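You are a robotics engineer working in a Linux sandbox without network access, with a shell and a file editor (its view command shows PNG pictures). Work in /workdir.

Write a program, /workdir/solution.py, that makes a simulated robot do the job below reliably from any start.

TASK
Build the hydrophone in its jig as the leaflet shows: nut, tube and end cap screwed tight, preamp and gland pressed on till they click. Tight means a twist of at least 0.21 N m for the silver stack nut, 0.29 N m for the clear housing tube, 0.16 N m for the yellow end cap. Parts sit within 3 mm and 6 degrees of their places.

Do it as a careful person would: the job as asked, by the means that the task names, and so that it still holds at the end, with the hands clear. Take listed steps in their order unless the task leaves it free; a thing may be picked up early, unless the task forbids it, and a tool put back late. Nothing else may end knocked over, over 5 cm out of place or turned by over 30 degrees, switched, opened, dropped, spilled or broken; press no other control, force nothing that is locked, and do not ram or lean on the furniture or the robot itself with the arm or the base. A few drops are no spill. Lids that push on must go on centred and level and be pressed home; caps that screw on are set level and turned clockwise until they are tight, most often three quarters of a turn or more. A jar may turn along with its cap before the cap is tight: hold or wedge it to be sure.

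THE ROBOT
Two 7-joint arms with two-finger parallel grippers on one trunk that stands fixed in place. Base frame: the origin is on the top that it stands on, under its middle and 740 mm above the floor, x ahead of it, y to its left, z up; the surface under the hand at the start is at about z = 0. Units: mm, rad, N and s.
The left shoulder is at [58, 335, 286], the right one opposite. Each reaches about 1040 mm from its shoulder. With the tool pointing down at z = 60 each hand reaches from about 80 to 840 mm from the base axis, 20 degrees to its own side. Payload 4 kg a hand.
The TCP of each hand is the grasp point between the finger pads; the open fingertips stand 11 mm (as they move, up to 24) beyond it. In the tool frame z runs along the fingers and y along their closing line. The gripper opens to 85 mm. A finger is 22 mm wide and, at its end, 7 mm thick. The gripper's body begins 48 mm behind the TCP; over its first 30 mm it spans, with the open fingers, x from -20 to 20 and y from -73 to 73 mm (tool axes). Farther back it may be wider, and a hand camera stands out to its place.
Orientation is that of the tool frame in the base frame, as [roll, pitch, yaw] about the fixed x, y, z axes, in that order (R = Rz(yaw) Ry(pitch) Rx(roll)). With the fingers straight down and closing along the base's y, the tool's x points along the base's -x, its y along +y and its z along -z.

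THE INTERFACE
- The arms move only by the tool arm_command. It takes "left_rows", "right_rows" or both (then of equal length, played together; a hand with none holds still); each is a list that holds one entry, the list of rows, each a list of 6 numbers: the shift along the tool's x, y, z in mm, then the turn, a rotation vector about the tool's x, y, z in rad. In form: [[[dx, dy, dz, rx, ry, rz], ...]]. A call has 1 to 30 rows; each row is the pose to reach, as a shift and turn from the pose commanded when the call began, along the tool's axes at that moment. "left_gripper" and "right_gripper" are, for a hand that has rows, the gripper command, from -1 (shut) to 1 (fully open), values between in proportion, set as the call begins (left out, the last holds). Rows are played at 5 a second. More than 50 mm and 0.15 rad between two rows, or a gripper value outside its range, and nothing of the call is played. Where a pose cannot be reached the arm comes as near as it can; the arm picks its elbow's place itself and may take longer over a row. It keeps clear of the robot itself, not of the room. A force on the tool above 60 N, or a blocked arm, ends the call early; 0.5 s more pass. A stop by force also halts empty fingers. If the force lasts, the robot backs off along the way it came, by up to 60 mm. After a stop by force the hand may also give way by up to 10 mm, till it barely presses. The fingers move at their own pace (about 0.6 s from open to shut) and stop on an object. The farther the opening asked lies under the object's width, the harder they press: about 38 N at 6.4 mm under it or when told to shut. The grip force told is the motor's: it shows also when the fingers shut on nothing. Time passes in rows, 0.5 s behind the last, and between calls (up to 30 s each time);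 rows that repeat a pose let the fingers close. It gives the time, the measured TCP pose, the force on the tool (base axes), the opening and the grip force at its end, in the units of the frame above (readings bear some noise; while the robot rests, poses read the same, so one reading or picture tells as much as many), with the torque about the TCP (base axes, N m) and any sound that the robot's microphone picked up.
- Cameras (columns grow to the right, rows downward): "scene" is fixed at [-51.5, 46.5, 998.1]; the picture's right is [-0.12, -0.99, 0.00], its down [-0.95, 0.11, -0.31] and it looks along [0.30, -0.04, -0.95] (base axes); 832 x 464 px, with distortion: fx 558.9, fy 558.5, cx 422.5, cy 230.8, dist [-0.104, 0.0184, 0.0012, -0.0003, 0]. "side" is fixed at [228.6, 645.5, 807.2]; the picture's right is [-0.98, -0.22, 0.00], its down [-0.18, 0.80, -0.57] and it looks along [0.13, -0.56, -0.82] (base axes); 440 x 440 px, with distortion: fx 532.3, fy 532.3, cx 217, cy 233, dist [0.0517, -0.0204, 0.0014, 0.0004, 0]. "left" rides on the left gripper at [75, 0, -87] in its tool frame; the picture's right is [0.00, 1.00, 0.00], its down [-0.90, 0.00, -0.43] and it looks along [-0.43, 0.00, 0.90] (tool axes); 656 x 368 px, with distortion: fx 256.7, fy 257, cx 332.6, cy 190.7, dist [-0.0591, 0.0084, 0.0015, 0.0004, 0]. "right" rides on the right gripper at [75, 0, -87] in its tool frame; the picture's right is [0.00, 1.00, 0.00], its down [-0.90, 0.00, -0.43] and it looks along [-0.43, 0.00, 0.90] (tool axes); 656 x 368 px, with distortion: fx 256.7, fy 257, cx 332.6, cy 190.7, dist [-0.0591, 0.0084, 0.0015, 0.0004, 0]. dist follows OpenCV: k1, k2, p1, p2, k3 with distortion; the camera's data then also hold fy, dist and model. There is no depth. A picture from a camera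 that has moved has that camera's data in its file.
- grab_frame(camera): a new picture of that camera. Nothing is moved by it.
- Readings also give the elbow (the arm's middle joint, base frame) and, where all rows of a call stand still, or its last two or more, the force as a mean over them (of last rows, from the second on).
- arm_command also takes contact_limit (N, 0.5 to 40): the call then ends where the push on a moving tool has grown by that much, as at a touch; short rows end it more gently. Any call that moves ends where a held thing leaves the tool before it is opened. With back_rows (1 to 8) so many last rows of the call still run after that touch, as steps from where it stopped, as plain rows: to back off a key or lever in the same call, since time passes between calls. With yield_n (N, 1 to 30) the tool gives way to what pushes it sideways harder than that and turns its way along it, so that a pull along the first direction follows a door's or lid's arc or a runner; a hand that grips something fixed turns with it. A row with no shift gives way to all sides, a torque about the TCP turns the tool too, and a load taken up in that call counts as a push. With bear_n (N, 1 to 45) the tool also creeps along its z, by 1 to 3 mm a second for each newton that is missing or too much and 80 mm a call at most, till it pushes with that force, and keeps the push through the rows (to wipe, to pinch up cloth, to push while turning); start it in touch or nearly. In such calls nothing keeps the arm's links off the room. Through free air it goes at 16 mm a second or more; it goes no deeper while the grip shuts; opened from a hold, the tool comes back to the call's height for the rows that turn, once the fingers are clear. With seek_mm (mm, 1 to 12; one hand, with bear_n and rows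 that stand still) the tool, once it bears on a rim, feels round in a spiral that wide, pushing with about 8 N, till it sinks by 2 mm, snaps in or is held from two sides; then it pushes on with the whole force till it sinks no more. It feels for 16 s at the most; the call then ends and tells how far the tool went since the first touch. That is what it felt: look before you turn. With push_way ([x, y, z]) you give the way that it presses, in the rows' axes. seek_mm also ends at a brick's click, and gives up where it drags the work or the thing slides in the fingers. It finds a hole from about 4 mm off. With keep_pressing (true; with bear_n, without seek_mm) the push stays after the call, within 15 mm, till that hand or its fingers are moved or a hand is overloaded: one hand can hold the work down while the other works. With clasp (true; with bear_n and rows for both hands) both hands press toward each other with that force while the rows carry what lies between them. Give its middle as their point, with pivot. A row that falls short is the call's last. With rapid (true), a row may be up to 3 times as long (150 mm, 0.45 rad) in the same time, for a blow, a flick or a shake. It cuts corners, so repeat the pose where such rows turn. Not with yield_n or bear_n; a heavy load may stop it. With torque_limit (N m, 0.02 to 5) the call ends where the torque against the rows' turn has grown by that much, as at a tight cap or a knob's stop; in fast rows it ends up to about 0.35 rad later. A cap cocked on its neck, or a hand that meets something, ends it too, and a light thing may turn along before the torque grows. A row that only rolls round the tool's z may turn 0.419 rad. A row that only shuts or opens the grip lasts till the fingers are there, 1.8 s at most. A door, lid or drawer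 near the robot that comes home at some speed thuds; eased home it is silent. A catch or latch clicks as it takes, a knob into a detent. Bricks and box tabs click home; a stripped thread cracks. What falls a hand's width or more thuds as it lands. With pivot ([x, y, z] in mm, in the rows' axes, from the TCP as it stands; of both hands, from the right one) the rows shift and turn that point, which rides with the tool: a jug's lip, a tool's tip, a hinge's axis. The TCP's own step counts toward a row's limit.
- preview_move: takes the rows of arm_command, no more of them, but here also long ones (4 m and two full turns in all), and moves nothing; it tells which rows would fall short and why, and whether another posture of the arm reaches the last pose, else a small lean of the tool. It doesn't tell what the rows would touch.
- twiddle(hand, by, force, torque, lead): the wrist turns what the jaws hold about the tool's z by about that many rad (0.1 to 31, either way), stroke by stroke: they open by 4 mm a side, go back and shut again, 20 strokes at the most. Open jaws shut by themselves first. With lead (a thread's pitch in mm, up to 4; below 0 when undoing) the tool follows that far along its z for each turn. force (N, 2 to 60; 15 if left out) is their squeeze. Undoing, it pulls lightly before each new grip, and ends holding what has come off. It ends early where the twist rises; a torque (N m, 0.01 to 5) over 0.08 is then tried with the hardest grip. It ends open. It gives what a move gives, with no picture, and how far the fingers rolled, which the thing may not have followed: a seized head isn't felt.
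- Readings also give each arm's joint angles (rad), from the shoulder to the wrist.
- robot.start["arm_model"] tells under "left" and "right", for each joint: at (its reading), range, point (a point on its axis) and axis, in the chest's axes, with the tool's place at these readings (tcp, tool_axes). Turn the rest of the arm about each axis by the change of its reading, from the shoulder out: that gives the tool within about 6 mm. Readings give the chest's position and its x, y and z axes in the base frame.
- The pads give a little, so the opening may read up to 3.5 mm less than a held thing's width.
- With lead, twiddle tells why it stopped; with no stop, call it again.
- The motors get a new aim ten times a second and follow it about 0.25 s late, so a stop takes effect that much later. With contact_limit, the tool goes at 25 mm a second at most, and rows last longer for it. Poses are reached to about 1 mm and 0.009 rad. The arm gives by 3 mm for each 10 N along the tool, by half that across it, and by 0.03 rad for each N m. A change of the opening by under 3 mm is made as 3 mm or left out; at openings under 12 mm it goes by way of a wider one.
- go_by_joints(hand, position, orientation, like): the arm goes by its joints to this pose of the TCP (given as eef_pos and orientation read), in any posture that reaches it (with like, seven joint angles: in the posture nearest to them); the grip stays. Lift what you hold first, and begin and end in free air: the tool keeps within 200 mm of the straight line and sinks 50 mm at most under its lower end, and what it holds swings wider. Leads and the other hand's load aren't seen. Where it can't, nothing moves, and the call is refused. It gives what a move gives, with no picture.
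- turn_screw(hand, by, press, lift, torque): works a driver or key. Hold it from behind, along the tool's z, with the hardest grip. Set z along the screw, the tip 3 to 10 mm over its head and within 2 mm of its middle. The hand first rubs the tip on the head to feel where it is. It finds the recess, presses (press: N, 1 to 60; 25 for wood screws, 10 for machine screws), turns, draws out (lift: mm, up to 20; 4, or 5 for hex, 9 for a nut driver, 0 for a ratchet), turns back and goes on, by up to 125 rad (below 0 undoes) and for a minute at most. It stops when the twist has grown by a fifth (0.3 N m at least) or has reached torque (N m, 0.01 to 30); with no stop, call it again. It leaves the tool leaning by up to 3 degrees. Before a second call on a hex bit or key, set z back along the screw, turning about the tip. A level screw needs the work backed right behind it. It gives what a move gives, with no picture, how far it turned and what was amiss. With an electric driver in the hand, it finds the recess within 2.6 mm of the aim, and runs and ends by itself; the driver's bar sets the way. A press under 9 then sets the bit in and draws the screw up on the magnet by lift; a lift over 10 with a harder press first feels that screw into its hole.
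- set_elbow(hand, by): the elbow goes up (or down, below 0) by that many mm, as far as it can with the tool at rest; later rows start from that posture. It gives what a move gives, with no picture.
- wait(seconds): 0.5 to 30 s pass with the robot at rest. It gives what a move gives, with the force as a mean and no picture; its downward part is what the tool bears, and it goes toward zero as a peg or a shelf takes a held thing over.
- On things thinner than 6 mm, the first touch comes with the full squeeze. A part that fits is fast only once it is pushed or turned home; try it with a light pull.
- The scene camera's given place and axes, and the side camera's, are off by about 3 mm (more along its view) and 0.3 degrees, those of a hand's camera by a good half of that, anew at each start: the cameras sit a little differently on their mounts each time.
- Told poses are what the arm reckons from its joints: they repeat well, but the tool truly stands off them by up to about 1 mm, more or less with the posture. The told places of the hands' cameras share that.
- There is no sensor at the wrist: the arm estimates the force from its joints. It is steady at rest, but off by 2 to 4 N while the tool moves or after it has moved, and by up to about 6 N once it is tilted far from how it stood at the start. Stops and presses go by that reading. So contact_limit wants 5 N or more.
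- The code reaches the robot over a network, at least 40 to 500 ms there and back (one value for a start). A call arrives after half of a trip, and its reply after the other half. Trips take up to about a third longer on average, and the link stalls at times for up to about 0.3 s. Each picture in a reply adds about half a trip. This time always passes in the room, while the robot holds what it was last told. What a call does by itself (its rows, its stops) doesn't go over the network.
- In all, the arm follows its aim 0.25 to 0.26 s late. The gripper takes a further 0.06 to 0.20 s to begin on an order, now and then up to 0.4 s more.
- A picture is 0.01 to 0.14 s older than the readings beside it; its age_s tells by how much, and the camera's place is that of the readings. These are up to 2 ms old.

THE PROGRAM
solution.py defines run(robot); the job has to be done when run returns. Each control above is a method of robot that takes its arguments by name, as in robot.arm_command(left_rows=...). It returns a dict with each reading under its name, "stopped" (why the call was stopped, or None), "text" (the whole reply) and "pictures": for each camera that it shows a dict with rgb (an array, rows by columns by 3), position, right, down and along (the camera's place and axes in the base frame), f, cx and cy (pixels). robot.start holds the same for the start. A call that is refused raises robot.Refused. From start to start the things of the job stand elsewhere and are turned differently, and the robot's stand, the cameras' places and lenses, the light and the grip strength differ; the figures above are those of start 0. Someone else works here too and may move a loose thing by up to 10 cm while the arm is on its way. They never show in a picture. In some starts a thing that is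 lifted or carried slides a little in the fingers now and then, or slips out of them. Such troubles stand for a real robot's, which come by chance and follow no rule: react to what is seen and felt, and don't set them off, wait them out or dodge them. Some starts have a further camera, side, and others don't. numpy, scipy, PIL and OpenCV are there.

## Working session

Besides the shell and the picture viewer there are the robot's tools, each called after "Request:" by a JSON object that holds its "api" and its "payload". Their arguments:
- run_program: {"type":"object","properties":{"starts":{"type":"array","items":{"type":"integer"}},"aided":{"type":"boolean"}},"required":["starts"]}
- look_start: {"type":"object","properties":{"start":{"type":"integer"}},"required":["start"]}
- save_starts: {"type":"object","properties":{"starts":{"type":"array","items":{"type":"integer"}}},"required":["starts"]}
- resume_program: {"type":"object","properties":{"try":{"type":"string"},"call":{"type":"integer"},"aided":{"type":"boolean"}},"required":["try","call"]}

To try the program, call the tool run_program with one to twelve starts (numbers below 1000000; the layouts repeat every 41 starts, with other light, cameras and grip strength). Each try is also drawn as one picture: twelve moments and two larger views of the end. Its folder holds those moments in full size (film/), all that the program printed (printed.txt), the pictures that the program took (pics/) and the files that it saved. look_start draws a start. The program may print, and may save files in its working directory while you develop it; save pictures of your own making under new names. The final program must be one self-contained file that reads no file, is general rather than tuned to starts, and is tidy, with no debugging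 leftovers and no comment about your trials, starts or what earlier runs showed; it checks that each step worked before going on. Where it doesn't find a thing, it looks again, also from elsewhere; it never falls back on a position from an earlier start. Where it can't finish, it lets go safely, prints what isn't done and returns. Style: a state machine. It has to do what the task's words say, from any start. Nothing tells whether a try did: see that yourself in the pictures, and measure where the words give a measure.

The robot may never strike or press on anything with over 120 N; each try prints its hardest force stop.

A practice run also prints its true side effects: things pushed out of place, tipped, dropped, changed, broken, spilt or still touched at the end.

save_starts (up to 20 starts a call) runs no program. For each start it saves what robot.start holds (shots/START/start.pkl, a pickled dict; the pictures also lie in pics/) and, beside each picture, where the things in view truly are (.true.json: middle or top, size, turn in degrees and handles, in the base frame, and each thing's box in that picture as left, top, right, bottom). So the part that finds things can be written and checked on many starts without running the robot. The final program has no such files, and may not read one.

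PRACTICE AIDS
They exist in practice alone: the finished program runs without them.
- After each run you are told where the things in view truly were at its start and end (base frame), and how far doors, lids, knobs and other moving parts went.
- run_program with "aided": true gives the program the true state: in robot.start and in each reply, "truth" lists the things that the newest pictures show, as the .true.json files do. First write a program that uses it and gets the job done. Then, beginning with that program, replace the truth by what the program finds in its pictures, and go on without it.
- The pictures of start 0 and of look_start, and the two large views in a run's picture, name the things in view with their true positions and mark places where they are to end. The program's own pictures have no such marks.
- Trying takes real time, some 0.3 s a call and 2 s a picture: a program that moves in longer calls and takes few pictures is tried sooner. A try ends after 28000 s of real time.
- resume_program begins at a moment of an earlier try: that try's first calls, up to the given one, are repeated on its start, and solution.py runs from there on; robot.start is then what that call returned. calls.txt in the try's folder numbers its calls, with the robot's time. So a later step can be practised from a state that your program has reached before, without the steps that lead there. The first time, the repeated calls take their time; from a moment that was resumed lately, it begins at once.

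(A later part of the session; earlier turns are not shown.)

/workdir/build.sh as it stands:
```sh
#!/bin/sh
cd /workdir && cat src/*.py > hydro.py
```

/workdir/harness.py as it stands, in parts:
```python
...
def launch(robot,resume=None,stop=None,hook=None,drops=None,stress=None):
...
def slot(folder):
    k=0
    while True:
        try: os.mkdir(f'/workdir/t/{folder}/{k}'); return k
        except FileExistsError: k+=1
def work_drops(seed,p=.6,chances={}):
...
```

```bash
cd /workdir && cat src/j_job*
```

```text
# ---------------------------------------------------------------- the job

TWIST_MARGIN = 1.65       # screwed parts are tightened to this many times their least twist
SEATED = 2.0              # a part within this distance of its height is home
MOST_TROUBLES = 14        # in one step of the build


class State(Enum):
    SURVEY = auto()       # find the board, check the cameras, find the parts
    CHOOSE = auto()       # choose the next part
    SEARCH = auto()       # look all over the bench for a part that is missing
    LOOK = auto()         # look at the part from close by
    PICK = auto()         # take it
    RETAKE = auto()       # take it off the work, where it hangs
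    STAGE = auto()        # set it down again, to take it in a better way
    FIT = auto()          # bring it over the work
    LOWER = auto()        # put it on
    SCREW = auto()        # turn it till it is tight
    NUDGE = auto()        # push the seal ring off the boss's edge
    PRESS = auto()        # press it home with the fingertips
    CHECK = auto()        # see that it sits in its place
    RECOVER = auto()      # get clear after a trouble
    LEAVE = auto()        # let go and take the hands away
    END = auto()


class Job:
    """The state machine: each state is a method that returns the next state."""

    def __init__(self, robot):
        self.bench = Bench(vec(*robot.start["pictures"]["scene"]["position"]))
        self.hands = Hands(robot, self.bench)
        self.eyes = Eyes(robot, self.hands.arms, self.bench)
        self.rods = {}                      # the work's axis as each hand sees it
        self.arm = self.hands.arms["left"]
        self.held = None                    # the part in that arm's hand, in the tool frame
        self.grip_width = None              # the fingers' opening on it
        self.tube_first = True              # a lying tube may roll away, so it is stood up before the build
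        self.begin_step()

    def begin_step(self):
        self.part = None                    # the part of this step, where it was last known to be
        self.lay = None                     # how to set it down, if it can't go on directly
        self.height = None                  # how high it sits on the work
        self.fast = False                   # it has been screwed tight or pressed home
        self.last_seen = self.bench.jig     # where it was last seen for certain
        self.unsearched = []                # the cameras and places that a search for it has yet to try
        self.leads, self.mistaken = [], []  # what looked like it: not yet looked at, and not borne out
        self.viewpoints, self.tried, self.troubles = [], [], 0

    @property
    def kind(self):
        return TUBE if self.tube_first else self.bench.step.kind

    def run(self):
        state = State.SURVEY
        while state is not State.END:
            try:
                state = getattr(self, state.name.lower())()
            except (Trouble, ArithmeticError, ValueError, cv2.error) as trouble:
                print(f"{state.name}: {trouble}")
                self.troubles += 1
                state = State.RECOVER if self.troubles < MOST_TROUBLES else State.LEAVE
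        left = [step.kind.name for step in STEPS[self.bench.done:]]
        print(f"Not done: {', '.join(left)}." if left else "The hydrophone is built.")

    # ---- finding the part

    def survey(self):
        bench, eyes = self.bench, self.eyes
        for arm in self.hands.arms.values():
            self.hands.unwind(arm)
        camera = eyes.find_bench()
        overview = eyes.grab(camera)
        for self.arm in self.hands.arms.values():
            side = self.arm.side
            views = [eyes.grab(side) for pose in survey_poses(bench, side) if self.hands.travel(self.arm, pose)]
            eyes.mounts[side], rod = calibrate(views, bench.jig, 20)
            if not self.rods:
                bench.jig = rod
                if camera in eyes.fixed:
                    with suppress(Trouble):
                        eyes.mounts[camera], _ = calibrate([overview], rod, 0.3)
                bench.leaflet = find_leaflet(overview, rod) or bench.leaflet
                bench.loose = bench.on_holders()
                take_stock(bench, [eyes.of_bench(overview)], rod, math.inf)
            take_stock(bench, [eyes.of_bench(view) for view in views[1:-1]], rod, math.inf)
            self.rods[side] = rod
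        self.begin_step()
        return State.CHOOSE

    def choose(self):
        if self.bench.done == len(STEPS):
            return State.LEAVE
        parts = [part for part in self.bench.loose if part.kind is self.kind]
        if not parts:
            return State.SEARCH
        parts.sort(key=lambda part: np.linalg.norm(part.at - self.bench.jig))
        self.part = parts[self.troubles // 3 % len(parts)]
        return State.LOOK

    def view(self, target, liked_axes, slant):
        """A picture of the target from a side that has not been tried, by the working hand if it gets there."""
        for self.arm in (self.arm, self.hands.other(self.arm)):
            for pose in islice(view_poses(self.bench, self.arm.side, target, liked_axes, slant, self.viewpoints[-3:]), 12):
                if self.hands.travel(self.arm, pose, opening=FULL_OPENING):
                    self.viewpoints.append(pose.to_world(CAMERA_IN_TOOL))
                    return self.eyes.grab(self.arm.side)
        raise Trouble("no hand finds a place to look from")

    def search_view(self, source):
        """A picture by that fixed camera, or by a hand of that place."""
        if isinstance(source, str):
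            for self.arm in self.hands.arms.values():
                self.hands.park(self.arm)
            return self.eyes.grab(source)
        self.arm = self.hands.nearest(source)
        return self.view(at_height(source, 80), self.arm.aim.axes, rad(15))

    def search(self):
        """Looks over the bench, outward from where the part was last seen, till something is much like it."""
        bench = self.bench
        if not (self.leads or self.unsearched):
            places = bench.jig + flat_grid((-200, -440), (201, 441), 200, 0).reshape(-1, 3)
            self.unsearched = [*self.eyes.fixed, self.last_seen,
                               *sorted(places, key=lambda place: np.linalg.norm(place - self.last_seen))]
        while self.unsearched and not any(lead.belief > SURE for lead in self.leads):
            view = self.eyes.of_bench(self.search_view(self.unsearched.pop(0)))
            view = view.without(part.points() for part in bench.loose)
            for score, part in spot(bench, view, self.kind, bench.jig, math.inf):
                lead = replace(part, belief=score + 0.1 * (np.linalg.norm((part.at - self.last_seen)[:2]) < 120))
                if is_credible(bench, lead) and not any(overlap(lead, known) for known in bench.loose + self.mistaken):
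                    self.leads.append(lead)
        if not self.leads:
            self.mistaken, bench.loose = [], [part for part in bench.loose if part.belief > SURE or part.kind is TUBE]
            raise Trouble(f"the {self.kind.name} is nowhere to be seen")
        *others, self.part = sorted(self.leads, key=lambda lead: lead.belief)
        self.leads = [lead for lead in others if not overlap(lead, self.part)][-4:]
        bench.loose.append(self.part)
        return State.LOOK

    def look(self):
        kind, place = self.kind, self.part.at
        grasp, _ = next(self.picks(), (None, None))
        self.arm = self.hands.arms[grasp.side] if grasp else self.hands.nearest(place)
        liked_axes = grasp.pose.axes if grasp else self.arm.aim.axes
        views = [self.eyes.of_bench(self.view(place, liked_axes, rad(22))) for _ in range(2)]
        parts = [part for part in take_stock(self.bench, views, place, 135, kind)
                 if part.kind is kind and np.linalg.norm(part.at - place) < 40]
        if not parts:
            self.bench.loose = [part for part in self.bench.loose if part is not self.part]
            self.mistaken.append(self.part)
            raise Trouble(f"the {kind.name} is not where it was seen")
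        self.part = min(parts, key=lambda part: np.linalg.norm(part.at - place))
        self.last_seen, self.leads, self.unsearched = self.part.at, [], []
        if self.tube_first and self.part.tilt < rad(10):
            self.tube_first = False
            self.begin_step()
            return State.CHOOSE
        return State.PICK

    # ---- taking it

    def picks(self):
        """Ways to take the part; those like one that has been tried come last."""
        def is_tried(grasp):
            return any(np.linalg.norm(pose.at - grasp.pose.at) < 12
                       and np.linalg.norm(rotvec_of(pose.axes.T @ grasp.pose.axes)) < rad(25) for pose in self.tried)

        again = []
        for grasp, lay in plan_picks(self.bench, self.part, self.hands.tools()):
            if is_tried(grasp):
                again.append((grasp, lay))
            else:
                yield grasp, lay
        yield from again

    def approach(self, picks):
        """Takes a hand to where it comes in from for the first of the picks that there is a way to."""
        for grasp, self.lay in islice(picks, 12):
            self.arm = arm = self.hands.arms[grasp.side]
            self.tried.append(grasp.pose)
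            if self.hands.travel(arm, grasp.hover) and arm.can_follow(spaced([arm.aim, grasp.pose], 20)):
                return grasp
        raise Trouble(f"no hand gets at the {self.kind.name}")

    def take(self, grasp, shift):
        arm, goal = self.arm, grasp.pose.moved(shift)
        arm.run([grasp.hover.moved(shift)], opening=grasp.pinch.opening)
        if arm.feel(goal, 5):
            if np.linalg.norm(arm.pose.at - goal.at) > 3:
                raise Trouble(f"the hand met something on its way to the {self.kind.name}")
            arm.run([arm.aim.moved(UP * 0.7)])
        miss = arm.pose.to_local(goal.at) * vec(1, 0, 1)
        arm.grip(0)
        if not is_gripped(arm.width, grasp.pinch.width):
            arm.grip(grasp.pinch.opening)
            raise Trouble(f"the fingers did not get the {self.kind.name}")
        self.held, self.grip_width = replace(grasp.held, at=grasp.held.at + miss), arm.width

    def pick(self):
        grasp = self.approach(self.picks())
        found = find_again(self.eyes.of_bench(self.eyes.grab(self.arm.side)), grasp.pinch.part)
        if found is None:
            raise Trouble(f"the {self.kind.name} has moved")
        self.take(grasp, (found.at - grasp.pinch.part.at) * vec(1, 1, 0))
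        self.bench.loose.remove(self.part)
        self.hands.rise(self.arm, self.held, 16)
        if self.tube_first:
            self.lay = self.lay or Lay.UPRIGHT
        return State.STAGE if self.lay else State.FIT

    def retake(self):
        """Takes a part that hangs on the work, turns it level, and draws it off."""
        part, seen_on = self.part, self.rods[self.arm.side]
        grasp = self.approach(plan_picks(replace(self.bench, put_on=False), part, self.hands.tools(), regrasps=0))
        rod = self.rods[self.arm.side]
        self.take(grasp, rod - seen_on)
        self.bench.put_on = False
        self.arm.feel(holding(self.held, self.arm.aim.axes, rod + UP * (part.at[2] + 8), UP), 2)
        self.hands.rise(self.arm, self.held, 8)
        return State.FIT

    def reach(self, poses, opening=None):
        """Takes the hand to the first of the poses that there is a way to; None if there is no such pose."""
        return next((pose for pose in poses if self.hands.travel(self.arm, pose, self.held, opening)), None)

    def check_grip(self):
        if not is_gripped(self.arm.width, self.grip_width):
            raise Trouble(f"the {self.kind.name} has slipped out of the fingers")

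    def see_held(self):
        """Looks how the part sits in the hand; returns the picture, with the part marked as hiding things."""
        self.check_grip()
        view = self.eyes.grab(self.arm.side)
        self.held = find_held(view, self.arm.pose, self.held)
        return view.without([self.held.carried_to(self.arm.pose).points()])

    def let_go(self):
        self.part, self.held = self.held.carried_to(self.arm.pose), None
        self.last_seen = self.part.at
        self.arm.grip(self.grip_width + self.part.kind.opening - self.part.kind.width)

    def feel_for_floor(self):
        """Lowers the hand till it or its part touches something; returns how far over the floor that is."""
        def gap():
            points = self.arm.pose.to_world(np.vstack([finger_points(round(self.grip_width)), self.held.points()]))
            return (points[:, 2] - self.bench.floor(points)).min()

        if not self.arm.feel(self.arm.aim.moved(-UP * (gap() - 10)), 5):
            self.arm.feel(self.arm.aim.moved(-UP * 15), 2)
        return gap()

    def stage(self):
        bench, arm = self.bench, self.arm
        request = bench, self.part, arm.side, self.held
        poses = chain(useful_set_downs(*request, self.lay, self.hands.tools()) if self.lay is not Lay.ANYHOW else (),
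                      *(islice(set_down_poses(*request, lay), 5) for lay in (self.lay, Lay.ANYHOW)))
        pose = self.reach(raised(pose, loaded_hand(self.held), TRAVEL_HEIGHT) for pose in poses)
        if pose:
            planned = self.held.carried_to(pose)
            self.see_held()
            if angle_between(self.held.carried_to(pose).axis, planned.axis) < rad(20):
                arm.run([holding(self.held, pose.axes, planned.at, planned.axis)])
        if self.feel_for_floor() > 6 and pose:
            bench.felt.append(Cylinder.standing(self.held.carried_to(arm.pose).at, 30, 40))
            raise Trouble(f"the {self.kind.name} met something on its way down")
        self.let_go()
        self.part = bench.laid(self.part)
        bench.loose.append(self.part)
        self.hands.rise(arm)
        self.troubles += 1
        return State.LOOK if self.troubles < MOST_TROUBLES else State.LEAVE

    # ---- putting it on

    def fit(self):
        bench, arm, step = self.bench, self.arm, self.bench.step
        if not self.reach(islice(fit_poses(bench, arm.side, self.held, arm.aim), 8)):
            raise Trouble(f"there is no way to the work with the {step.kind.name}")
        for _ in range(3):
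            view = self.see_held()
            slant = math.degrees(angle_between(self.held.axis, -UP))
            if min(abs(slant - allowed) for allowed in step.kind.slants) > 10:
                raise Trouble(f"the {step.kind.name} has swung in the fingers")
            rod = find_rod(view, bench.done, self.rods[arm.side])
            entry = holding(self.held, arm.aim.axes, rod + UP * entry_height(bench, step.kind), UP)
            correction = np.linalg.norm(entry.at - arm.aim.at)
            arm.run([entry])
            if correction < 4:
                break
        return State.LOWER

    def lower(self):
        arm, step = self.arm, self.bench.step
        self.feel_way_on()
        if step.push:
            self.fast = clicks(arm.press(step.push, 2))
        self.let_go()
        self.height, self.bench.put_on = self.part.at[2], True
        if step.twist:
            return State.SCREW
        self.hands.rise(arm)
        return State.CHECK

    def feel_way_on(self):
        """Feels the held part down onto the work; where it catches on a rim, it feels round for the way on."""
        arm, step = self.arm, self.bench.step

        def height():
            self.check_grip()
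            return self.held.carried_to(arm.pose).at[2]

        lowest = step.rest - 4
        if step.kind.slants == (0,):
            lowest = max(lowest, height() - arm.pose.at[2] + ROD_TOP - PALM + 4)
        for _ in range(4):
            touched = arm.feel(arm.aim.moved(UP * (lowest - height())), 2)
            if height() < step.rest + 3 or not touched:
                return
            if step.kind.wall:
                break
            arm.press(7, 1, seek_mm=3)
            if height() < max(lowest, step.rest) + 3:
                return
        raise Trouble(f"the {step.kind.name} does not go on")

    # ---- making it fast

    def over_work(self, height):
        """The hand upright on the work's axis at that height, turned as it is but away from the wrist's stops."""
        roll = self.arm.read("joint angles")[6]
        yaw = yaw_of(self.arm.aim.axes) + SIDES[self.arm.side] * (roll - np.clip(roll, -2, 2))
        return Pose(self.rods[self.arm.side] + UP * height, tool_axes(yaw))

    def screw(self):
        arm, step, kind = self.arm, self.bench.step, self.kind
        if np.linalg.norm((arm.aim.at - self.bench.jig)[:2]) > 10 or arm.aim.axes[2, 2] > -0.95:
            poses = upright_poses(arm.side, self.bench.jig + UP * (self.bench.work_top() + 45), arm.aim)
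            if not self.reach(poses[:6], kind.opening):
                raise Trouble("the hand finds no way to the work")
        to_go = (max(self.height - step.home, 0) + 4) / step.pitch * 2 * math.pi
        while to_go > 0 and not self.fast:
            arm.run([self.over_work(self.height + kind.hold[0] + tip_reach(kind.width))], 10, kind.opening)
            arm.raise_elbow()
            reply = arm.call("twiddle", hand=arm.side, by=8, force=15, lead=step.pitch,
                             torque=TWIST_MARGIN * step.twist)
            arm.aim = arm.pose
            rolled = reply["fingers rolled"]
            to_go -= max(rolled, 1)
            self.height = max(self.height - rolled * step.pitch / (2 * math.pi), step.home)
            self.fast = "torque asked for" in (reply["stopped"] or "") and rolled < 1.5
        arm.run([self.over_work(arm.aim.at[2])], 10, kind.opening)
        self.hands.rise(arm)
        return State.CHECK

    def hover_over(self, opening, height, rank=lambda pose: 0):
        """Takes a hand over the work, to put its fingertips down on the axis at that height; returns that pose."""
        options = [(arm, pose) for arm in (self.arm, self.hands.other(self.arm))
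                   for pose in touch_poses(self.bench, arm.side, arm.aim, opening, height)]
        top = max(self.bench.work_top(), self.height + self.kind.half)
        for self.arm, pose in sorted(options, key=lambda option: rank(option[1]))[:12]:
            pose = pose.moved(self.rods[self.arm.side] - self.bench.jig)
            if self.hands.travel(self.arm, raised(pose, hand_envelope(), top + 12), opening=opening):
                return pose
        raise Trouble("no hand finds a way to the work")

    def nudge(self):
        """Sets a finger on the plate beside the ring's low side, and pushes that to the boss."""
        aside = (self.part.at - self.rods[self.arm.side]) * vec(1, 1, 0)
        pose = self.hover_over(FULL_OPENING, PLATE_TOP - 3, lambda pose: -abs(pose.axes[:, 1] @ self.part.axis))
        arm = self.arm
        outward = pose.axes[:, 1] * np.sign(pose.axes[:, 1] @ self.part.axis)
        stroke_length = outward @ aside + 6
        beside = outward * (self.kind.radius + stroke_length - FULL_OPENING / 2)
        arm.run([arm.aim.moved(beside)])
        arm.feel(pose.moved(beside), 3)
        arm.run([arm.aim.moved(UP * 1.5)])
        arm.feel(arm.aim.moved(-outward * stroke_length), 1)
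        arm.run([arm.aim.moved(outward * 4)])
        self.hands.rise(arm)
        return State.PRESS

    def press(self):
        """Presses with the fingertips shut on a top, or on both sides of a ring."""
        step, kind = self.bench.step, self.kind
        pose = self.hover_over(0 if step.push else max(2 * kind.radius - 10, 9), step.home + kind.half - 3)
        self.arm.feel(pose, 3)
        self.arm.press(1.35 * step.push or 8, 3)
        self.fast = True
        self.hands.rise(self.arm)
        return State.CHECK

    def check(self):
        bench, step = self.bench, self.bench.step
        views = (self.view(bench.jig + UP * step.home, self.arm.aim.axes, rad(42)) for _ in range(3))
        part = next(filter(None, (find_on_work(view, bench.done, self.rods[self.arm.side]) for view in views)), None)
        if part is None:
            bench.put_on = self.fast = False
            raise Trouble(f"the {step.kind.name} is not on the work")
        self.part, self.height = part, max(part.at[2], step.home)
        home = -1.5 * SEATED < part.at[2] - step.home < SEATED and part.tilt < rad(5)
        if home and (self.fast or not (step.twist or step.push)):
            bench.done, bench.put_on = bench.done + 1, False
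            self.begin_step()
            return State.CHOOSE
        hangs = not self.fast and (self.height > max(step.rest + SEATED, 66) or part.tilt > rad(10))
        self.fast = False
        self.troubles += 1
        if self.troubles >= MOST_TROUBLES:
            raise Trouble(f"the {step.kind.name} is not fast in its place")
        if step.kind is SEAL:
            return State.NUDGE if part.tilt > rad(10) else State.PRESS
        return State.RETAKE if hangs else State.SCREW if step.twist else State.PRESS

    # ---- getting clear

    def notice_drop(self):
        """Whether the part has slipped out. If so the fingers open, for they may have shut on something else."""
        self.arm.aim = self.arm.pose
        if not self.held:
            return False
        self.arm.grip(0)
        if is_gripped(self.arm.width, self.grip_width):
            return False
        self.let_go()
        self.bench.put_on = not self.tube_first and self.bench.is_on_work(self.part)
        return True

    def recover(self):
        arm, bench = self.arm, self.bench
        dropped = self.notice_drop()
        if len(self.rods) < len(SIDES):
            self.rods = {}
            return State.SURVEY
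        self.hands.rise(arm, self.held)
        if self.held:
            self.lay = Lay.UPRIGHT if self.kind.stands else Lay.LYING
            return State.STAGE
        if self.tube_first and self.troubles > MOST_TROUBLES / 2:
            self.tube_first = False
            self.begin_step()
            return State.CHOOSE
        return State.CHECK if bench.put_on else State.SEARCH if dropped else State.CHOOSE

    def leave(self):
        with suppress(Trouble):
            self.notice_drop()
        if self.held:
            with suppress(Trouble):
                self.lay = Lay.ANYHOW
                self.hands.rise(self.arm, self.held)
                self.stage()
        if self.held:
            with suppress(Trouble):
                self.feel_for_floor()
            self.let_go()
        for arm in (self.arm, self.hands.other(self.arm)) if self.bench.leaflet else ():
            with suppress(Trouble):
                self.hands.rise(arm)
                self.hands.park(arm)
        return State.END


def run(robot):
    Job(robot).run()
```

```bash
cd /workdir && ./build.sh && rm -rf t/slots t/slots2; mkdir t/slots t/slots2; cat > solution.py <<'E'
import sys,time
sys.path.insert(0,'/workdir')
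from harness import launch,slot,work_drops
T0=time.time()
def run(robot):
    k=slot('slots2')
    launch(robot,hook=work_drops(k+20,0,{'seal ring':1,'contact ring':1,'piezo ring':.7}),stop=lambda job,name: job.troubles>=9 or job.bench.done>=9 or time.time()-T0>3000)
E
grep -n "Kind(" src/d_kit.py
```

```text
53:    return Kind(name, (Band(paint, -half, half, inner, outer),), either_way=True,
62:NUT = Kind("stack nut", (Band("silver", -3, 7, 2.9, 13.9), Band("silver", -7, -3, 3.7, 7.1)),
64:PREAMP = Kind("preamp", (Band("green", -9, 7, 5.5, 17), Band("green", -9, 7, 3.2, 5.5), Band("gilt", 7, 9, 2, 5)),
66:TUBE = Kind("housing tube", (Band("dark", -56, -42, 23.3, 27.7), Band("clear", -42, 46, 23.3, 26),
68:CAP = Kind("end cap", (Band("yellow", 0.3, 10, 5.1, 28.9), Band("yellow", -10, 0.3, 24.6, 28.9)),
70:GLAND = Kind("cable gland", (Band("black", -10.5, 3.5, 0, 9), Band("black", 3.5, 19.5, 0, 6.5, 2.8),
```

```bash
cd /workdir && cat src/d_kit.py
```

```text
# ---------------------------------------------------------------- the kit and its leaflet

@dataclass(frozen=True)
class Band:
    """A slice of a round thing, between two heights and two radii; a cone loses `taper` on its way up."""
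    paint: str
    low: float
    high: float
    inner: float
    outer: float
    taper: float = 0.0

    def corners(self):
        return [(self.inner, self.low), (self.outer, self.low), (self.outer - self.taper, self.high),
                (self.inner, self.high)]

    def lifted(self, rise):
        return replace(self, low=self.low + rise, high=self.high + rise)


@dataclass(frozen=True)
class Kind:
    """A round part. Heights count from its middle along its axis, which points up once it is fitted."""
    name: str
    bands: tuple                # what is seen of it; it is spotted by the first band's paint
    width: float                # what the pads close on
    hold: tuple                 # the heights that the pads cover when they come along the axis
    waist: tuple                # the same when they come from the side
    slants: tuple = (0,)        # angles between fingers and axis with which it can be fitted
    wall: float = 0.0           # a soft ring is pinched by its wall, at this radius
    either_way: bool = False    # both ends are alike
    stands: bool = True

    @cached_property
    def radius(self):
        return max(band.outer for band in self.bands)

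    @cached_property
    def half(self):
        return max(-band.low for band in self.bands)

    @property
    def flat(self):
        return self.half < self.radius

    @property
    def opening(self):
        """How far the fingers open to take it or let it go."""
        return min(self.width + (8 if self.wall else 16), FULL_OPENING)


def ring(name, paint, inner, outer, half, **grip):
    return Kind(name, (Band(paint, -half, half, inner, outer),), either_way=True,
                **{"width": 2 * outer, "waist": (-half, half), **grip})


SEAL = ring("seal ring", "red", 23, 28.4, 2.5, width=5, hold=(-2.5, 2.5), slants=(38,), wall=26)
SLEEVE = ring("sleeve", "blue", 3.4, 6, 22.5, hold=(6.5, 22.5), waist=(0, 20))
PIEZO = ring("piezo ring", "cream", 6.5, 17, 4, hold=(-3.2, 4))
COPPER = ring("contact ring", "copper", 6.5, 19, 2.5, hold=(-3, 2.5))
WEIGHT = ring("tail weight", "brass", 3.5, 19, 7, hold=(-5, 7))
NUT = Kind("stack nut", (Band("silver", -3, 7, 2.9, 13.9), Band("silver", -7, -3, 3.7, 7.1)),
           width=27.8, hold=(-4, 7), waist=(-3, 7))
PREAMP = Kind("preamp", (Band("green", -9, 7, 5.5, 17), Band("green", -9, 7, 3.2, 5.5), Band("gilt", 7, 9, 2, 5)),
              width=34, hold=(-6, 7), waist=(-9, 7))
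TUBE = Kind("housing tube", (Band("dark", -56, -42, 23.3, 27.7), Band("clear", -42, 46, 23.3, 26),
                             Band("dark", 46, 56, 22.5, 24.4)), width=53, hold=(26, 56), waist=(6, 28))
CAP = Kind("end cap", (Band("yellow", 0.3, 10, 5.1, 28.9), Band("yellow", -10, 0.3, 24.6, 28.9)),
           width=58, hold=(-6, 10), waist=(-10, 10))
GLAND = Kind("cable gland", (Band("black", -10.5, 3.5, 0, 9), Band("black", 3.5, 19.5, 0, 6.5, 2.8),
                             Band("gilt", -19.5, -10.5, 0, 5)),
             width=18.5, hold=(-5.5, 3.5), waist=(-8.5, 13.5), slants=(0, 90), stands=False)


@dataclass(frozen=True)
class Step:
    """One part of the build. Heights are those of the part's middle over the bench."""
    kind: Kind
    rest: float                 # how far down the hand can put it
    home: float                 # where it ends
    twist: float = 0.0          # the least twist that makes it tight (N m)
    pitch: float = 0.0
    push: float = 0.0           # the force that makes it click (N)


STEPS = (Step(SEAL, 41, 21.5), Step(SLEEVE, 56.5, 56.5),
         *(Step(kind, z, z) for kind, z in zip((PIEZO, COPPER) * 4, np.arange(38, 78, 6.5))),
         Step(WEIGHT, 87.5, 87.2), Step(NUT, 108, 101.4, twist=0.21, pitch=1.0), Step(PREAMP, 128, 117.7, push=20),
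         Step(TUBE, 84.4, 80, twist=0.29, pitch=1.5), Step(CAP, 140.6, 136, twist=0.16, pitch=1.5),
         Step(GLAND, 163, 157.2, push=24))


@dataclass(frozen=True, eq=False)
class Part:
    kind: Kind
    at: np.ndarray
    axis: np.ndarray
    belief: float = 1.0         # how well it has matched the pictures so far

    @property
    def tilt(self):
        return angle_between(self.axis, UP)

    @cached_property
    def pose(self):
        return Pose(self.at, turn(across(self.axis) * self.tilt))

    @property
    def body(self):
        return Cylinder(self.at - self.kind.half * self.axis, self.at + self.kind.half * self.axis, self.kind.radius)

    @property
    def depth(self):
        """How far its lowest point is under its middle."""
        return self.kind.half * abs(self.axis[2]) + self.kind.radius * math.sin(self.tilt)

    def points(self):
        return self.body.points()

    def seen_from(self, tool):
        return Part(self.kind, tool.to_local(self.at), self.axis @ tool.axes)

    def carried_to(self, tool):
        return Part(self.kind, tool.to_world(self.at), tool.axes @ self.axis)


BOARD_TOP, PLATE_TOP, BOSS_TOP, ROD_TOP = 9.0, 20.0, 34.0, 123.0
JIG_HALF = 49.0
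BOARD_FROM, BOARD_TO = vec(-138, -300, -20), vec(162, 300, BOARD_TOP)
TABLE_FROM, TABLE_TO = vec(-385, -630), vec(330, 590)
PEDESTALS = ((5, 170), (5, 240), (-70, 170), (-70, 240), (5, -105), (-70, -105), (-70, -175))
CROSS, PIN, BUSH = vec(90, 120, 0), vec(0, 110, 0), vec(95, -215, 0)
HOLDER_TOP = 17.0
LEAFLET_WIDTH, LEAFLET_HEIGHT, LEAFLET_SLOPE = 420.0, 297.0, rad(27)
TRAVEL_HEIGHT = 82.0      # nothing that lies loose on the bench is as high as this


@dataclass
class Bench:
    """What is known of the work place."""
    mast_top: np.ndarray        # the end of the camera mast between the arms
    jig: np.ndarray = None      # the rod's axis, at the height of the bench
    leaflet: Pose = None        # the middle of its lower edge, with z up along the sheet
    loose: list = field(default_factory=list)       # the parts that are not yet on the work
    felt: list = field(default_factory=list)        # obstacles that were felt where nothing was seen
    done: int = 0               # how many steps of the build are done
    put_on: bool = False        # the part of the present step has been let go on the work

    @property
    def step(self):
        return STEPS[self.done]

    def step_of(self, kind):
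        return next(step for step in STEPS[self.done:] if step.kind is kind)

    def box(self, low, high):
        return Box.between(self.jig + low, self.jig + high)

    def floor(self, points, margin=0.0):
        """The height of the jig, the board or the bench under the points."""
        beside = (points - self.jig)[..., :2]
        on_board = np.maximum(BOARD_FROM[:2] - beside, beside - BOARD_TO[:2]).max(-1) <= margin
        return np.where(np.abs(beside).max(-1) <= JIG_HALF + margin, PLATE_TOP, BOARD_TOP * on_board)

    def is_on_holder(self, part):
        beside = (part.at - self.jig)[:2]
        return np.linalg.norm(vec(*PEDESTALS) - beside, axis=1).min() < 6 or np.linalg.norm(CROSS[:2] - beside) < 12

    def is_on_work(self, part):
        return np.linalg.norm((part.at - self.jig)[:2]) < 30

    def props_up(self, part):
        """Whether there is something at the part's rim that it may lean on."""
        points = part.points()
        return not self.is_on_holder(part) and (np.ptp(self.floor(points)) > 0 or clearance(points, self.holders()) < 3)

    def laid(self, part):
        """The part as it comes to rest at its place: flat, tipped over the board's edge, or lying."""
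        kind, way, rise = part.kind, unit(part.axis * vec(1, 1, 0)), abs(part.axis[2])
        if rise < 0.45:
            span = 0.85 * max(kind.half, kind.radius)
            back, front = self.floor(part.at + np.outer((-span, span), way))
            axis = unit(2 * span * way + UP * (front - back))
            return Part(kind, at_height(part.at, (back + front) / 2 + kind.radius), axis)
        lowest = part.at + kind.radius * way * np.sign(part.axis[2])
        floor = HOLDER_TOP if rise > 0.99 and self.is_on_holder(part) else self.floor(lowest)
        return replace(part, at=at_height(part.at, floor + part.depth))

    def on_holders(self):
        """The rings as they lie on the holders that the board has for them."""
        places = [(SEAL, *CROSS[:2])] + [(PIEZO if y > 0 else COPPER, x, y) for x, y in PEDESTALS]
        return [Part(kind, self.jig + vec(x, y, HOLDER_TOP + kind.half), UP) for kind, x, y in places]

    def built(self):
        newest = [Part(self.step.kind, self.jig + UP * self.step.rest, UP)] if self.put_on else []
        return [Part(step.kind, self.jig + UP * step.home, UP) for step in STEPS[:self.done]] + newest

    def work(self):
        """What stands in the jig."""
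        foot = [Cylinder.standing(self.jig, 22, BOSS_TOP, PLATE_TOP), Cylinder.standing(self.jig, 3, ROD_TOP, BOSS_TOP)]
        return foot + [part.body for part in self.built()]

    def work_top(self):
        return max(body.head[2] for body in self.work())

    def holders(self):
        arms = [self.box(CROSS - half, CROSS + half + UP * HOLDER_TOP) for half in (vec(34, 3, 0), vec(3, 34, 0))]
        return arms + [self.box(vec(-JIG_HALF, -JIG_HALF, 0), vec(JIG_HALF, JIG_HALF, PLATE_TOP)),
                       Cylinder.standing(self.jig + PIN, 3, 22), Cylinder.standing(self.jig + BUSH, 14, 20),
                       *(Cylinder.standing(self.jig + vec(x, y, 0), 10, 20) for x, y in PEDESTALS)]

    def trunk(self):
        """The robot's stands, with the lower part of the camera mast between its arms."""
        mast_foot = vec(-20, 0, 100)
        return [Cylinder.standing(0 * UP, 58, 60), Cylinder(mast_foot, 0.4 * mast_foot + 0.6 * self.mast_top, 28),
                *(Cylinder.standing(shoulder(side), 56, 340) for side in SIDES)]

    def room(self):
        """The leaflet behind the board, the walls with the window sill, and the robot's trunk."""
        sheet = vec(40, LEAFLET_WIDTH / 2, LEAFLET_HEIGHT / 2)
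        return [Box(Pose(self.leaflet.to_world(sheet * vec(1, 0, 1)), self.leaflet.axes), sheet + 3),
                self.box(vec(405, -2000, -500), vec(900, 2000, 2000)),
                self.box(vec(345, -2000, 310), vec(900, 2000, 2000)),
                self.box(vec(-2000, -1200, -500), vec(900, -650, 2000)),
                Box.between((-70, -36, 0), (82, 36, 135)), *self.trunk()]

    def obstacles(self, but=None):
        """Everything but the floor."""
        parts = [part.body for part in self.loose if part is not but]
        return self.work() + self.holders() + self.room() + self.felt + parts

    def tall_things(self):
        return self.work() + [part.body for part in self.loose if part.points()[:, 2].max() > TRAVEL_HEIGHT - 20]

    def travel_obstacles(self):
        low_things = self.box(vec(-2000, -2000, -500), vec(2000, 2000, TRAVEL_HEIGHT - 20))
        return [low_things] + self.tall_things() + self.room()

    def is_clear(self, points, obstacles, margin):
        return (points[:, 2] - self.floor(points)).min() > 0.5 and clearance(points, obstacles, margin) >= margin
```

Request:
{"api": "run_program", "payload": {"starts": [105,99,96,100,106,107], "aided": true}}

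```text
start 105: the program ran to its end; ended at 582 s after 264 calls; force stops 0; side effects: none; picture: runs/037_start105/film.png
truly, at the start (base frame, mm): red seal ring middle [445.0, 230.0, 20.0], turned -88.0 degrees; blue insulating sleeve middle [174.0, 284.0, 23.0], turned -168.0 degrees; cream piezo ring middle [360.0, 280.0, 21.0], turned -94.0 degrees; copper contact ring middle [285.0, 5.0, 20.0], turned -85.0 degrees; cream piezo ring middle [360.0, 350.0, 21.0], turned -89.0 degrees; copper contact ring middle [285.0, -65.0, 20.0], turned -89.0 degrees; cream piezo ring middle [285.0, 280.0, 21.0], turned -89.0 degrees; copper contact ring middle [360.0, 5.0, 20.0], turned -90.0 degrees; cream piezo ring middle [285.0, 350.0, 21.0], turned -94.0 degrees; brass tail weight middle [315.0, -232.0, 7.0], turned -146.0 degrees; silver stack nut middle [210.0, -224.0, 7.0], turned 159.0 degrees; green preamp can middle [362.0, -69.0, 18.0], turned 38.0 degrees; clear housing tube middle [494.0, 156.0, 35.0], turned 53.0 degrees; yellow end cap middle [433.0, 28.0, 19.0], turned 80.0 degrees; black cable gland middle [492.0, -132.0, 18.0], turned 156.0 degrees; hydrophone leaflet middle [642.0, 100.0, 133.0], turned -89.0 degrees
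truly, at the end (base frame, mm): red seal ring middle [350.0, 110.0, 31.0], turned -87.0 degrees; blue insulating sleeve middle [174.0, 284.0, 23.0], turned -168.0 degrees; cream piezo ring middle [360.0, 280.0, 21.0], turned -94.0 degrees; copper contact ring middle [285.0, 5.0, 20.0], turned -85.0 degrees; cream piezo ring middle [360.0, 350.0, 21.0], turned -89.0 degrees; copper contact ring middle [285.0, -65.0, 20.0], turned -89.0 degrees; cream piezo ring middle [285.0, 280.0, 21.0], turned -89.0 degrees; copper contact ring middle [360.0, 5.0, 20.0], turned -90.0 degrees; cream piezo ring middle [285.0, 350.0, 21.0], turned -94.0 degrees; brass tail weight middle [315.0, -232.0, 7.0], turned -146.0 degrees; silver stack nut middle [210.0, -224.0, 7.0], turned 159.0 degrees; green preamp can middle [362.0, -69.0, 18.0], turned 38.0 degrees; clear housing tube middle [467.0, -270.0, 56.0], turned 153.0 degrees; yellow end cap middle [433.0, 28.0, 19.0], turned 80.0 degrees; black cable gland middle [492.0, -132.0, 18.0], turned 156.0 degrees; hydrophone foot middle [355.0, 110.0, 66.0], turned -90.0 degrees
LOOK: the housing tube is not where it was seen
LOWER: the seal ring has slipped out of the fingers
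Not done: seal ring, sleeve, piezo ring, contact ring, piezo ring, contact ring, piezo ring, contact ring, piezo ring, tail weight, stack nut, preamp, housing tube, end cap, cable gland.
sim 582 real 526 cpu 74 MB 318

start 99: the program ran to its end; ended at 897 s after 454 calls; force stops 0; side effects: none; picture: runs/037_start99/film.png
truly, at the start (base frame, mm): red seal ring middle [395.0, 80.0, 20.0], turned -88.0 degrees; blue insulating sleeve middle [181.0, 283.0, 6.0], turned 4.0 degrees; cream piezo ring middle [310.0, 130.0, 21.0], turned -94.0 degrees; copper contact ring middle [235.0, -145.0, 20.0], turned -85.0 degrees; cream piezo ring middle [310.0, 200.0, 21.0], turned -89.0 degrees; copper contact ring middle [235.0, -215.0, 20.0], turned -89.0 degrees; cream piezo ring middle [235.0, 130.0, 21.0], turned -89.0 degrees; copper contact ring middle [310.0, -145.0, 20.0], turned -90.0 degrees; cream piezo ring middle [235.0, 200.0, 21.0], turned -94.0 degrees; brass tail weight middle [316.0, -432.0, 7.0], turned 162.0 degrees; silver stack nut middle [168.0, -318.0, 16.0], turned 138.0 degrees; green preamp can middle [184.0, -385.0, 9.0], turned 7.0 degrees; clear housing tube middle [400.0, 234.0, 35.0], turned -21.0 degrees; yellow end cap middle [404.0, -189.0, 19.0], turned -136.0 degrees; black cable gland middle [409.0, -291.0, 18.0], turned 166.0 degrees; hydrophone leaflet middle [586.0, -27.0, 133.0], turned -92.0 degrees
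truly, at the end (base frame, mm): red seal ring middle [304.0, -41.0, 22.0], turned -83.0 degrees; blue insulating sleeve middle [304.0, -40.0, 57.0], turned -148.0 degrees; cream piezo ring middle [305.0, -40.0, 38.0], turned -103.0 degrees; copper contact ring middle [304.0, -40.0, 57.0], turned -61.0 degrees; cream piezo ring middle [305.0, -40.0, 77.0], turned -87.0 degrees; copper contact ring middle [304.0, -40.0, 70.0], turned -89.0 degrees; cream piezo ring middle [304.0, -40.0, 51.0], turned -108.0 degrees; copper contact ring middle [305.0, -40.0, 44.0], turned -73.0 degrees; cream piezo ring middle [305.0, -40.0, 64.0], turned -99.0 degrees; brass tail weight middle [316.0, -432.0, 7.0], turned 162.0 degrees; silver stack nut middle [168.0, -318.0, 16.0], turned 138.0 degrees; green preamp can middle [184.0, -385.0, 9.0], turned 7.0 degrees; clear housing tube middle [119.0, -179.0, 56.0], turned 11.0 degrees; yellow end cap middle [404.0, -189.0, 19.0], turned -136.0 degrees; black cable gland middle [409.0, -290.0, 18.0], turned 166.0 degrees; hydrophone foot middle [304.0, -40.0, 66.0], turned -90.0 degrees
PICK: stopped in row 5 (left hand): the held thing left the tool; the commanded pose is now the measured one
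LOWER: the seal ring has slipped out of the fingers
LOWER: the contact ring has slipped out of the fingers
LOWER: the piezo ring has slipped out of the fingers
LOWER: the contact ring has slipped out of the fingers
LOWER: the piezo ring has slipped out of the fingers
LOWER: the contact ring has slipped out of the fingers
LOWER: the piezo ring does not go on
STAGE: stopped in row 10 (left hand): the held thing left the tool; the commanded pose is now the measured one
Not done: tail weight, stack nut, preamp, housing tube, end cap, cable gland.
sim 897 real 926 cpu 112 MB 310

start 96: the program ran to its end; ended at 667 s after 399 calls; force stops 0; side effects: none; picture: runs/037_start96/film.png
truly, at the start (base frame, mm): red seal ring middle [445.0, 130.0, 20.0], turned -88.0 degrees; blue insulating sleeve middle [270.0, 302.0, 32.0], turned 13.0 degrees; cream piezo ring middle [360.0, 180.0, 21.0], turned -94.0 degrees; copper contact ring middle [285.0, -95.0, 20.0], turned -85.0 degrees; cream piezo ring middle [360.0, 250.0, 21.0], turned -89.0 degrees; copper contact ring middle [285.0, -165.0, 20.0], turned -89.0 degrees; cream piezo ring middle [285.0, 180.0, 21.0], turned -89.0 degrees; copper contact ring middle [360.0, -95.0, 20.0], turned -90.0 degrees; cream piezo ring middle [285.0, 250.0, 21.0], turned -94.0 degrees; brass tail weight middle [281.0, -228.0, 16.0], turned 105.0 degrees; silver stack nut middle [363.0, -184.0, 16.0], turned 28.0 degrees; green preamp can middle [315.0, -367.0, 9.0], turned -28.0 degrees; clear housing tube middle [523.0, 294.0, 35.0], turned 12.0 degrees; yellow end cap middle [479.0, -36.0, 19.0], turned 39.0 degrees; black cable gland middle [501.0, -316.0, 10.0], turned -65.0 degrees; hydrophone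 leaflet middle [635.0, 10.0, 133.0], turned -90.0 degrees
truly, at the end (base frame, mm): red seal ring middle [356.0, 10.0, 22.0], turned -89.0 degrees; blue insulating sleeve middle [355.0, 10.0, 57.0], turned -24.0 degrees; cream piezo ring middle [355.0, 11.0, 38.0], turned -120.0 degrees; copper contact ring middle [355.0, 11.0, 57.0], turned -87.0 degrees; cream piezo ring middle [356.0, 10.0, 64.0], turned -77.0 degrees; copper contact ring middle [356.0, 10.0, 70.0], turned -77.0 degrees; cream piezo ring middle [355.0, 11.0, 51.0], turned -103.0 degrees; copper contact ring middle [355.0, 11.0, 44.0], turned -73.0 degrees; cream piezo ring middle [355.0, 10.0, 77.0], turned -122.0 degrees; brass tail weight middle [281.0, -228.0, 16.0], turned 105.0 degrees; silver stack nut middle [363.0, -184.0, 16.0], turned 28.0 degrees; green preamp can middle [315.0, -367.0, 9.0], turned -28.0 degrees; clear housing tube middle [465.0, 259.0, 65.0], turned 104.0 degrees; yellow end cap middle [479.0, -36.0, 19.0], turned 39.0 degrees; black cable gland middle [501.0, -316.0, 10.0], turned -65.0 degrees; hydrophone foot middle [355.0, 10.0, 66.0], turned -90.0 degrees
LOWER: the seal ring has slipped out of the fingers
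LOWER: the piezo ring has slipped out of the fingers
LOWER: the contact ring has slipped out of the fingers
LOWER: the piezo ring has slipped out of the fingers
LOWER: the contact ring has slipped out of the fingers
LOWER: the piezo ring has slipped out of the fingers
LOWER: the contact ring has slipped out of the fingers
PICK: stopped in row 6 (right hand): the held thing left the tool; the commanded pose is now the measured one
LOWER: the piezo ring has slipped out of the fingers
Not done: tail weight, stack nut, preamp, housing tube, end cap, cable gland.
sim 666 real 661 cpu 83 MB 311

start 100: the program ran to its end; ended at 703 s after 429 calls; force stops 0; side effects: none; picture: runs/037_start100/film.png
truly, at the start (base frame, mm): red seal ring middle [445.0, 130.0, 20.0], turned -88.0 degrees; blue insulating sleeve middle [358.0, 87.0, 32.0], turned 134.0 degrees; cream piezo ring middle [360.0, 180.0, 21.0], turned -94.0 degrees; copper contact ring middle [285.0, -95.0, 20.0], turned -85.0 degrees; cream piezo ring middle [360.0, 250.0, 21.0], turned -89.0 degrees; copper contact ring middle [285.0, -165.0, 20.0], turned -89.0 degrees; cream piezo ring middle [285.0, 180.0, 21.0], turned -89.0 degrees; copper contact ring middle [360.0, -95.0, 20.0], turned -90.0 degrees; cream piezo ring middle [285.0, 250.0, 21.0], turned -94.0 degrees; brass tail weight middle [370.0, -230.0, 16.0], turned 24.0 degrees; silver stack nut middle [358.0, -343.0, 7.0], turned 51.0 degrees; green preamp can middle [297.0, -249.0, 18.0], turned 100.0 degrees; clear housing tube middle [453.0, 264.0, 36.0], turned 110.0 degrees; yellow end cap middle [465.0, -79.0, 19.0], turned -100.0 degrees; black cable gland middle [499.0, -202.0, 19.0], turned -14.0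 degrees; hydrophone foot middle [355.0, 10.0, 66.0], turned -90.0 degrees
truly, at the end (base frame, mm): red seal ring middle [355.0, 9.0, 22.0], turned -84.0 degrees; blue insulating sleeve middle [355.0, 10.0, 57.0], turned 130.0 degrees; cream piezo ring middle [354.0, 10.0, 38.0], turned -97.0 degrees; copper contact ring middle [355.0, 10.0, 57.0], turned -75.0 degrees; cream piezo ring middle [355.0, 10.0, 64.0], turned -92.0 degrees; copper contact ring middle [354.0, 10.0, 70.0], turned -75.0 degrees; cream piezo ring middle [355.0, 10.0, 51.0], turned -125.0 degrees; copper contact ring middle [355.0, 10.0, 44.0], turned -67.0 degrees; cream piezo ring middle [355.0, 10.0, 77.0], turned -94.0 degrees; brass tail weight middle [370.0, -230.0, 16.0], turned 24.0 degrees; silver stack nut middle [358.0, -343.0, 7.0], turned 51.0 degrees; green preamp can middle [297.0, -249.0, 18.0], turned 100.0 degrees; clear housing tube middle [465.0, 350.0, 56.0], turned 74.0 degrees; yellow end cap middle [465.0, -79.0, 19.0], turned -100.0 degrees; black cable gland middle [497.0, -210.0, 19.0], turned -103.0 degrees; hydrophone foot middle [355.0, 10.0, 66.0], turned -90.0 degrees
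LOWER: the seal ring has slipped out of the fingers
LOWER: the piezo ring has slipped out of the fingers
LOWER: the contact ring has slipped out of the fingers
LOWER: the piezo ring has slipped out of the fingers
LOWER: the contact ring has slipped out of the fingers
LOWER: the piezo ring has slipped out of the fingers
LOWER: the contact ring has slipped out of the fingers
LOWER: the piezo ring has slipped out of the fingers
Not done: tail weight, stack nut, preamp, housing tube, end cap, cable gland.
sim 703 real 703 cpu 110 MB 316

start 106: the program ran to its end; ended at 726 s after 412 calls; force stops 0; side effects: none; picture: runs/037_start106/film.png
truly, at the start (base frame, mm): red seal ring middle [395.0, 180.0, 20.0], turned -88.0 degrees; blue insulating sleeve middle [348.0, 275.0, 32.0], turned -167.0 degrees; cream piezo ring middle [310.0, 230.0, 21.0], turned -94.0 degrees; copper contact ring middle [235.0, -45.0, 20.0], turned -85.0 degrees; cream piezo ring middle [310.0, 300.0, 21.0], turned -89.0 degrees; copper contact ring middle [235.0, -115.0, 20.0], turned -89.0 degrees; cream piezo ring middle [235.0, 230.0, 21.0], turned -89.0 degrees; copper contact ring middle [310.0, -45.0, 20.0], turned -90.0 degrees; cream piezo ring middle [235.0, 300.0, 21.0], turned -94.0 degrees; brass tail weight middle [281.0, -315.0, 7.0], turned -170.0 degrees; silver stack nut middle [352.0, -215.0, 16.0], turned -70.0 degrees; green preamp can middle [297.0, -108.0, 18.0], turned 0.0 degrees; clear housing tube middle [432.0, 365.0, 35.0], turned 100.0 degrees; yellow end cap middle [474.0, -200.0, 17.0], turned -176.0 degrees; black cable gland middle [451.0, -21.0, 19.0], turned -178.0 degrees; hydrophone leaflet middle [590.0, 73.0, 133.0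], turned -90.0 degrees
truly, at the end (base frame, mm): red seal ring middle [304.0, 60.0, 22.0], turned 123.0 degrees; blue insulating sleeve middle [305.0, 60.0, 57.0], turned -169.0 degrees; cream piezo ring middle [305.0, 60.0, 38.0], turned -93.0 degrees; copper contact ring middle [306.0, 60.0, 57.0], turned -80.0 degrees; cream piezo ring middle [305.0, 60.0, 64.0], turned -20.0 degrees; copper contact ring middle [305.0, 61.0, 70.0], turned -93.0 degrees; cream piezo ring middle [305.0, 60.0, 51.0], turned -89.0 degrees; copper contact ring middle [305.0, 60.0, 44.0], turned -89.0 degrees; cream piezo ring middle [305.0, 61.0, 77.0], turned -87.0 degrees; brass tail weight middle [281.0, -315.0, 7.0], turned -170.0 degrees; silver stack nut middle [352.0, -215.0, 16.0], turned -70.0 degrees; green preamp can middle [297.0, -108.0, 18.0], turned 0.0 degrees; clear housing tube middle [417.0, 310.0, 65.0], turned 134.0 degrees; yellow end cap middle [474.0, -200.0, 17.0], turned -176.0 degrees; black cable gland middle [443.0, -19.0, 19.0], turned 165.0 degrees; hydrophone foot middle [305.0, 60.0, 66.0], turned -90.0 degrees
PICK: the housing tube has moved
LOWER: the seal ring has slipped out of the fingers
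LOWER: the piezo ring has slipped out of the fingers
LOWER: the contact ring has slipped out of the fingers
LOWER: the contact ring has slipped out of the fingers
LOWER: the piezo ring has slipped out of the fingers
LOWER: the contact ring has slipped out of the fingers
LOWER: the piezo ring has slipped out of the fingers
Not done: tail weight, stack nut, preamp, housing tube, end cap, cable gland.
sim 726 real 657 cpu 81 MB 316

start 107: the program ran to its end; ended at 721 s after 414 calls; force stops 0; side effects: none; picture: runs/037_start107/film.png
truly, at the start (base frame, mm): red seal ring middle [445.0, 80.0, 20.0], turned -88.0 degrees; blue insulating sleeve middle [192.0, 258.0, 6.0], turned 95.0 degrees; cream piezo ring middle [360.0, 130.0, 21.0], turned -94.0 degrees; copper contact ring middle [285.0, -145.0, 20.0], turned -85.0 degrees; cream piezo ring middle [360.0, 200.0, 21.0], turned -89.0 degrees; copper contact ring middle [285.0, -215.0, 20.0], turned -89.0 degrees; cream piezo ring middle [285.0, 130.0, 21.0], turned -89.0 degrees; copper contact ring middle [360.0, -145.0, 20.0], turned -90.0 degrees; cream piezo ring middle [285.0, 200.0, 21.0], turned -94.0 degrees; brass tail weight middle [364.0, -254.0, 16.0], turned -150.0 degrees; silver stack nut middle [141.0, -238.0, 7.0], turned 173.0 degrees; green preamp can middle [255.0, -315.0, 18.0], turned -105.0 degrees; clear housing tube middle [477.0, 220.0, 36.0], turned -171.0 degrees; yellow end cap middle [456.0, -332.0, 19.0], turned 45.0 degrees; black cable gland middle [445.0, -150.0, 18.0], turned -134.0 degrees; hydrophone foot middle [355.0, -40.0, 66.0], turned -90.0 degrees
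truly, at the end (base frame, mm): red seal ring middle [354.0, -40.0, 22.0], turned 93.0 degrees; blue insulating sleeve middle [354.0, -40.0, 57.0], turned 148.0 degrees; cream piezo ring middle [354.0, -40.0, 38.0], turned -101.0 degrees; copper contact ring middle [355.0, -40.0, 57.0], turned -95.0 degrees; cream piezo ring middle [354.0, -40.0, 64.0], turned -78.0 degrees; copper contact ring middle [354.0, -40.0, 70.0], turned -87.0 degrees; cream piezo ring middle [355.0, -40.0, 51.0], turned -109.0 degrees; copper contact ring middle [355.0, -39.0, 44.0], turned -90.0 degrees; cream piezo ring middle [354.0, -39.0, 77.0], turned -124.0 degrees; brass tail weight middle [364.0, -254.0, 16.0], turned -150.0 degrees; silver stack nut middle [141.0, -238.0, 7.0], turned 173.0 degrees; green preamp can middle [255.0, -315.0, 18.0], turned -105.0 degrees; clear housing tube middle [464.0, 302.0, 56.0], turned -86.0 degrees; yellow end cap middle [456.0, -332.0, 19.0], turned 45.0 degrees; black cable gland middle [445.0, -150.0, 18.0], turned -134.0 degrees; hydrophone foot middle [355.0, -40.0, 66.0], turned -90.0 degrees
PICK: the hand met something on its way to the seal ring
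LOWER: the seal ring has slipped out of the fingers
LOWER: the contact ring has slipped out of the fingers
LOWER: the piezo ring has slipped out of the fingers
LOWER: the contact ring has slipped out of the fingers
PICK: stopped in row 6 (left hand): the held thing left the tool; the commanded pose is now the measured one
LOWER: the piezo ring has slipped out of the fingers
LOWER: the contact ring has slipped out of the fingers
Not done: tail weight, stack nut, preamp, housing tube, end cap, cable gland.
sim 720 real 660 cpu 77 MB 317
```

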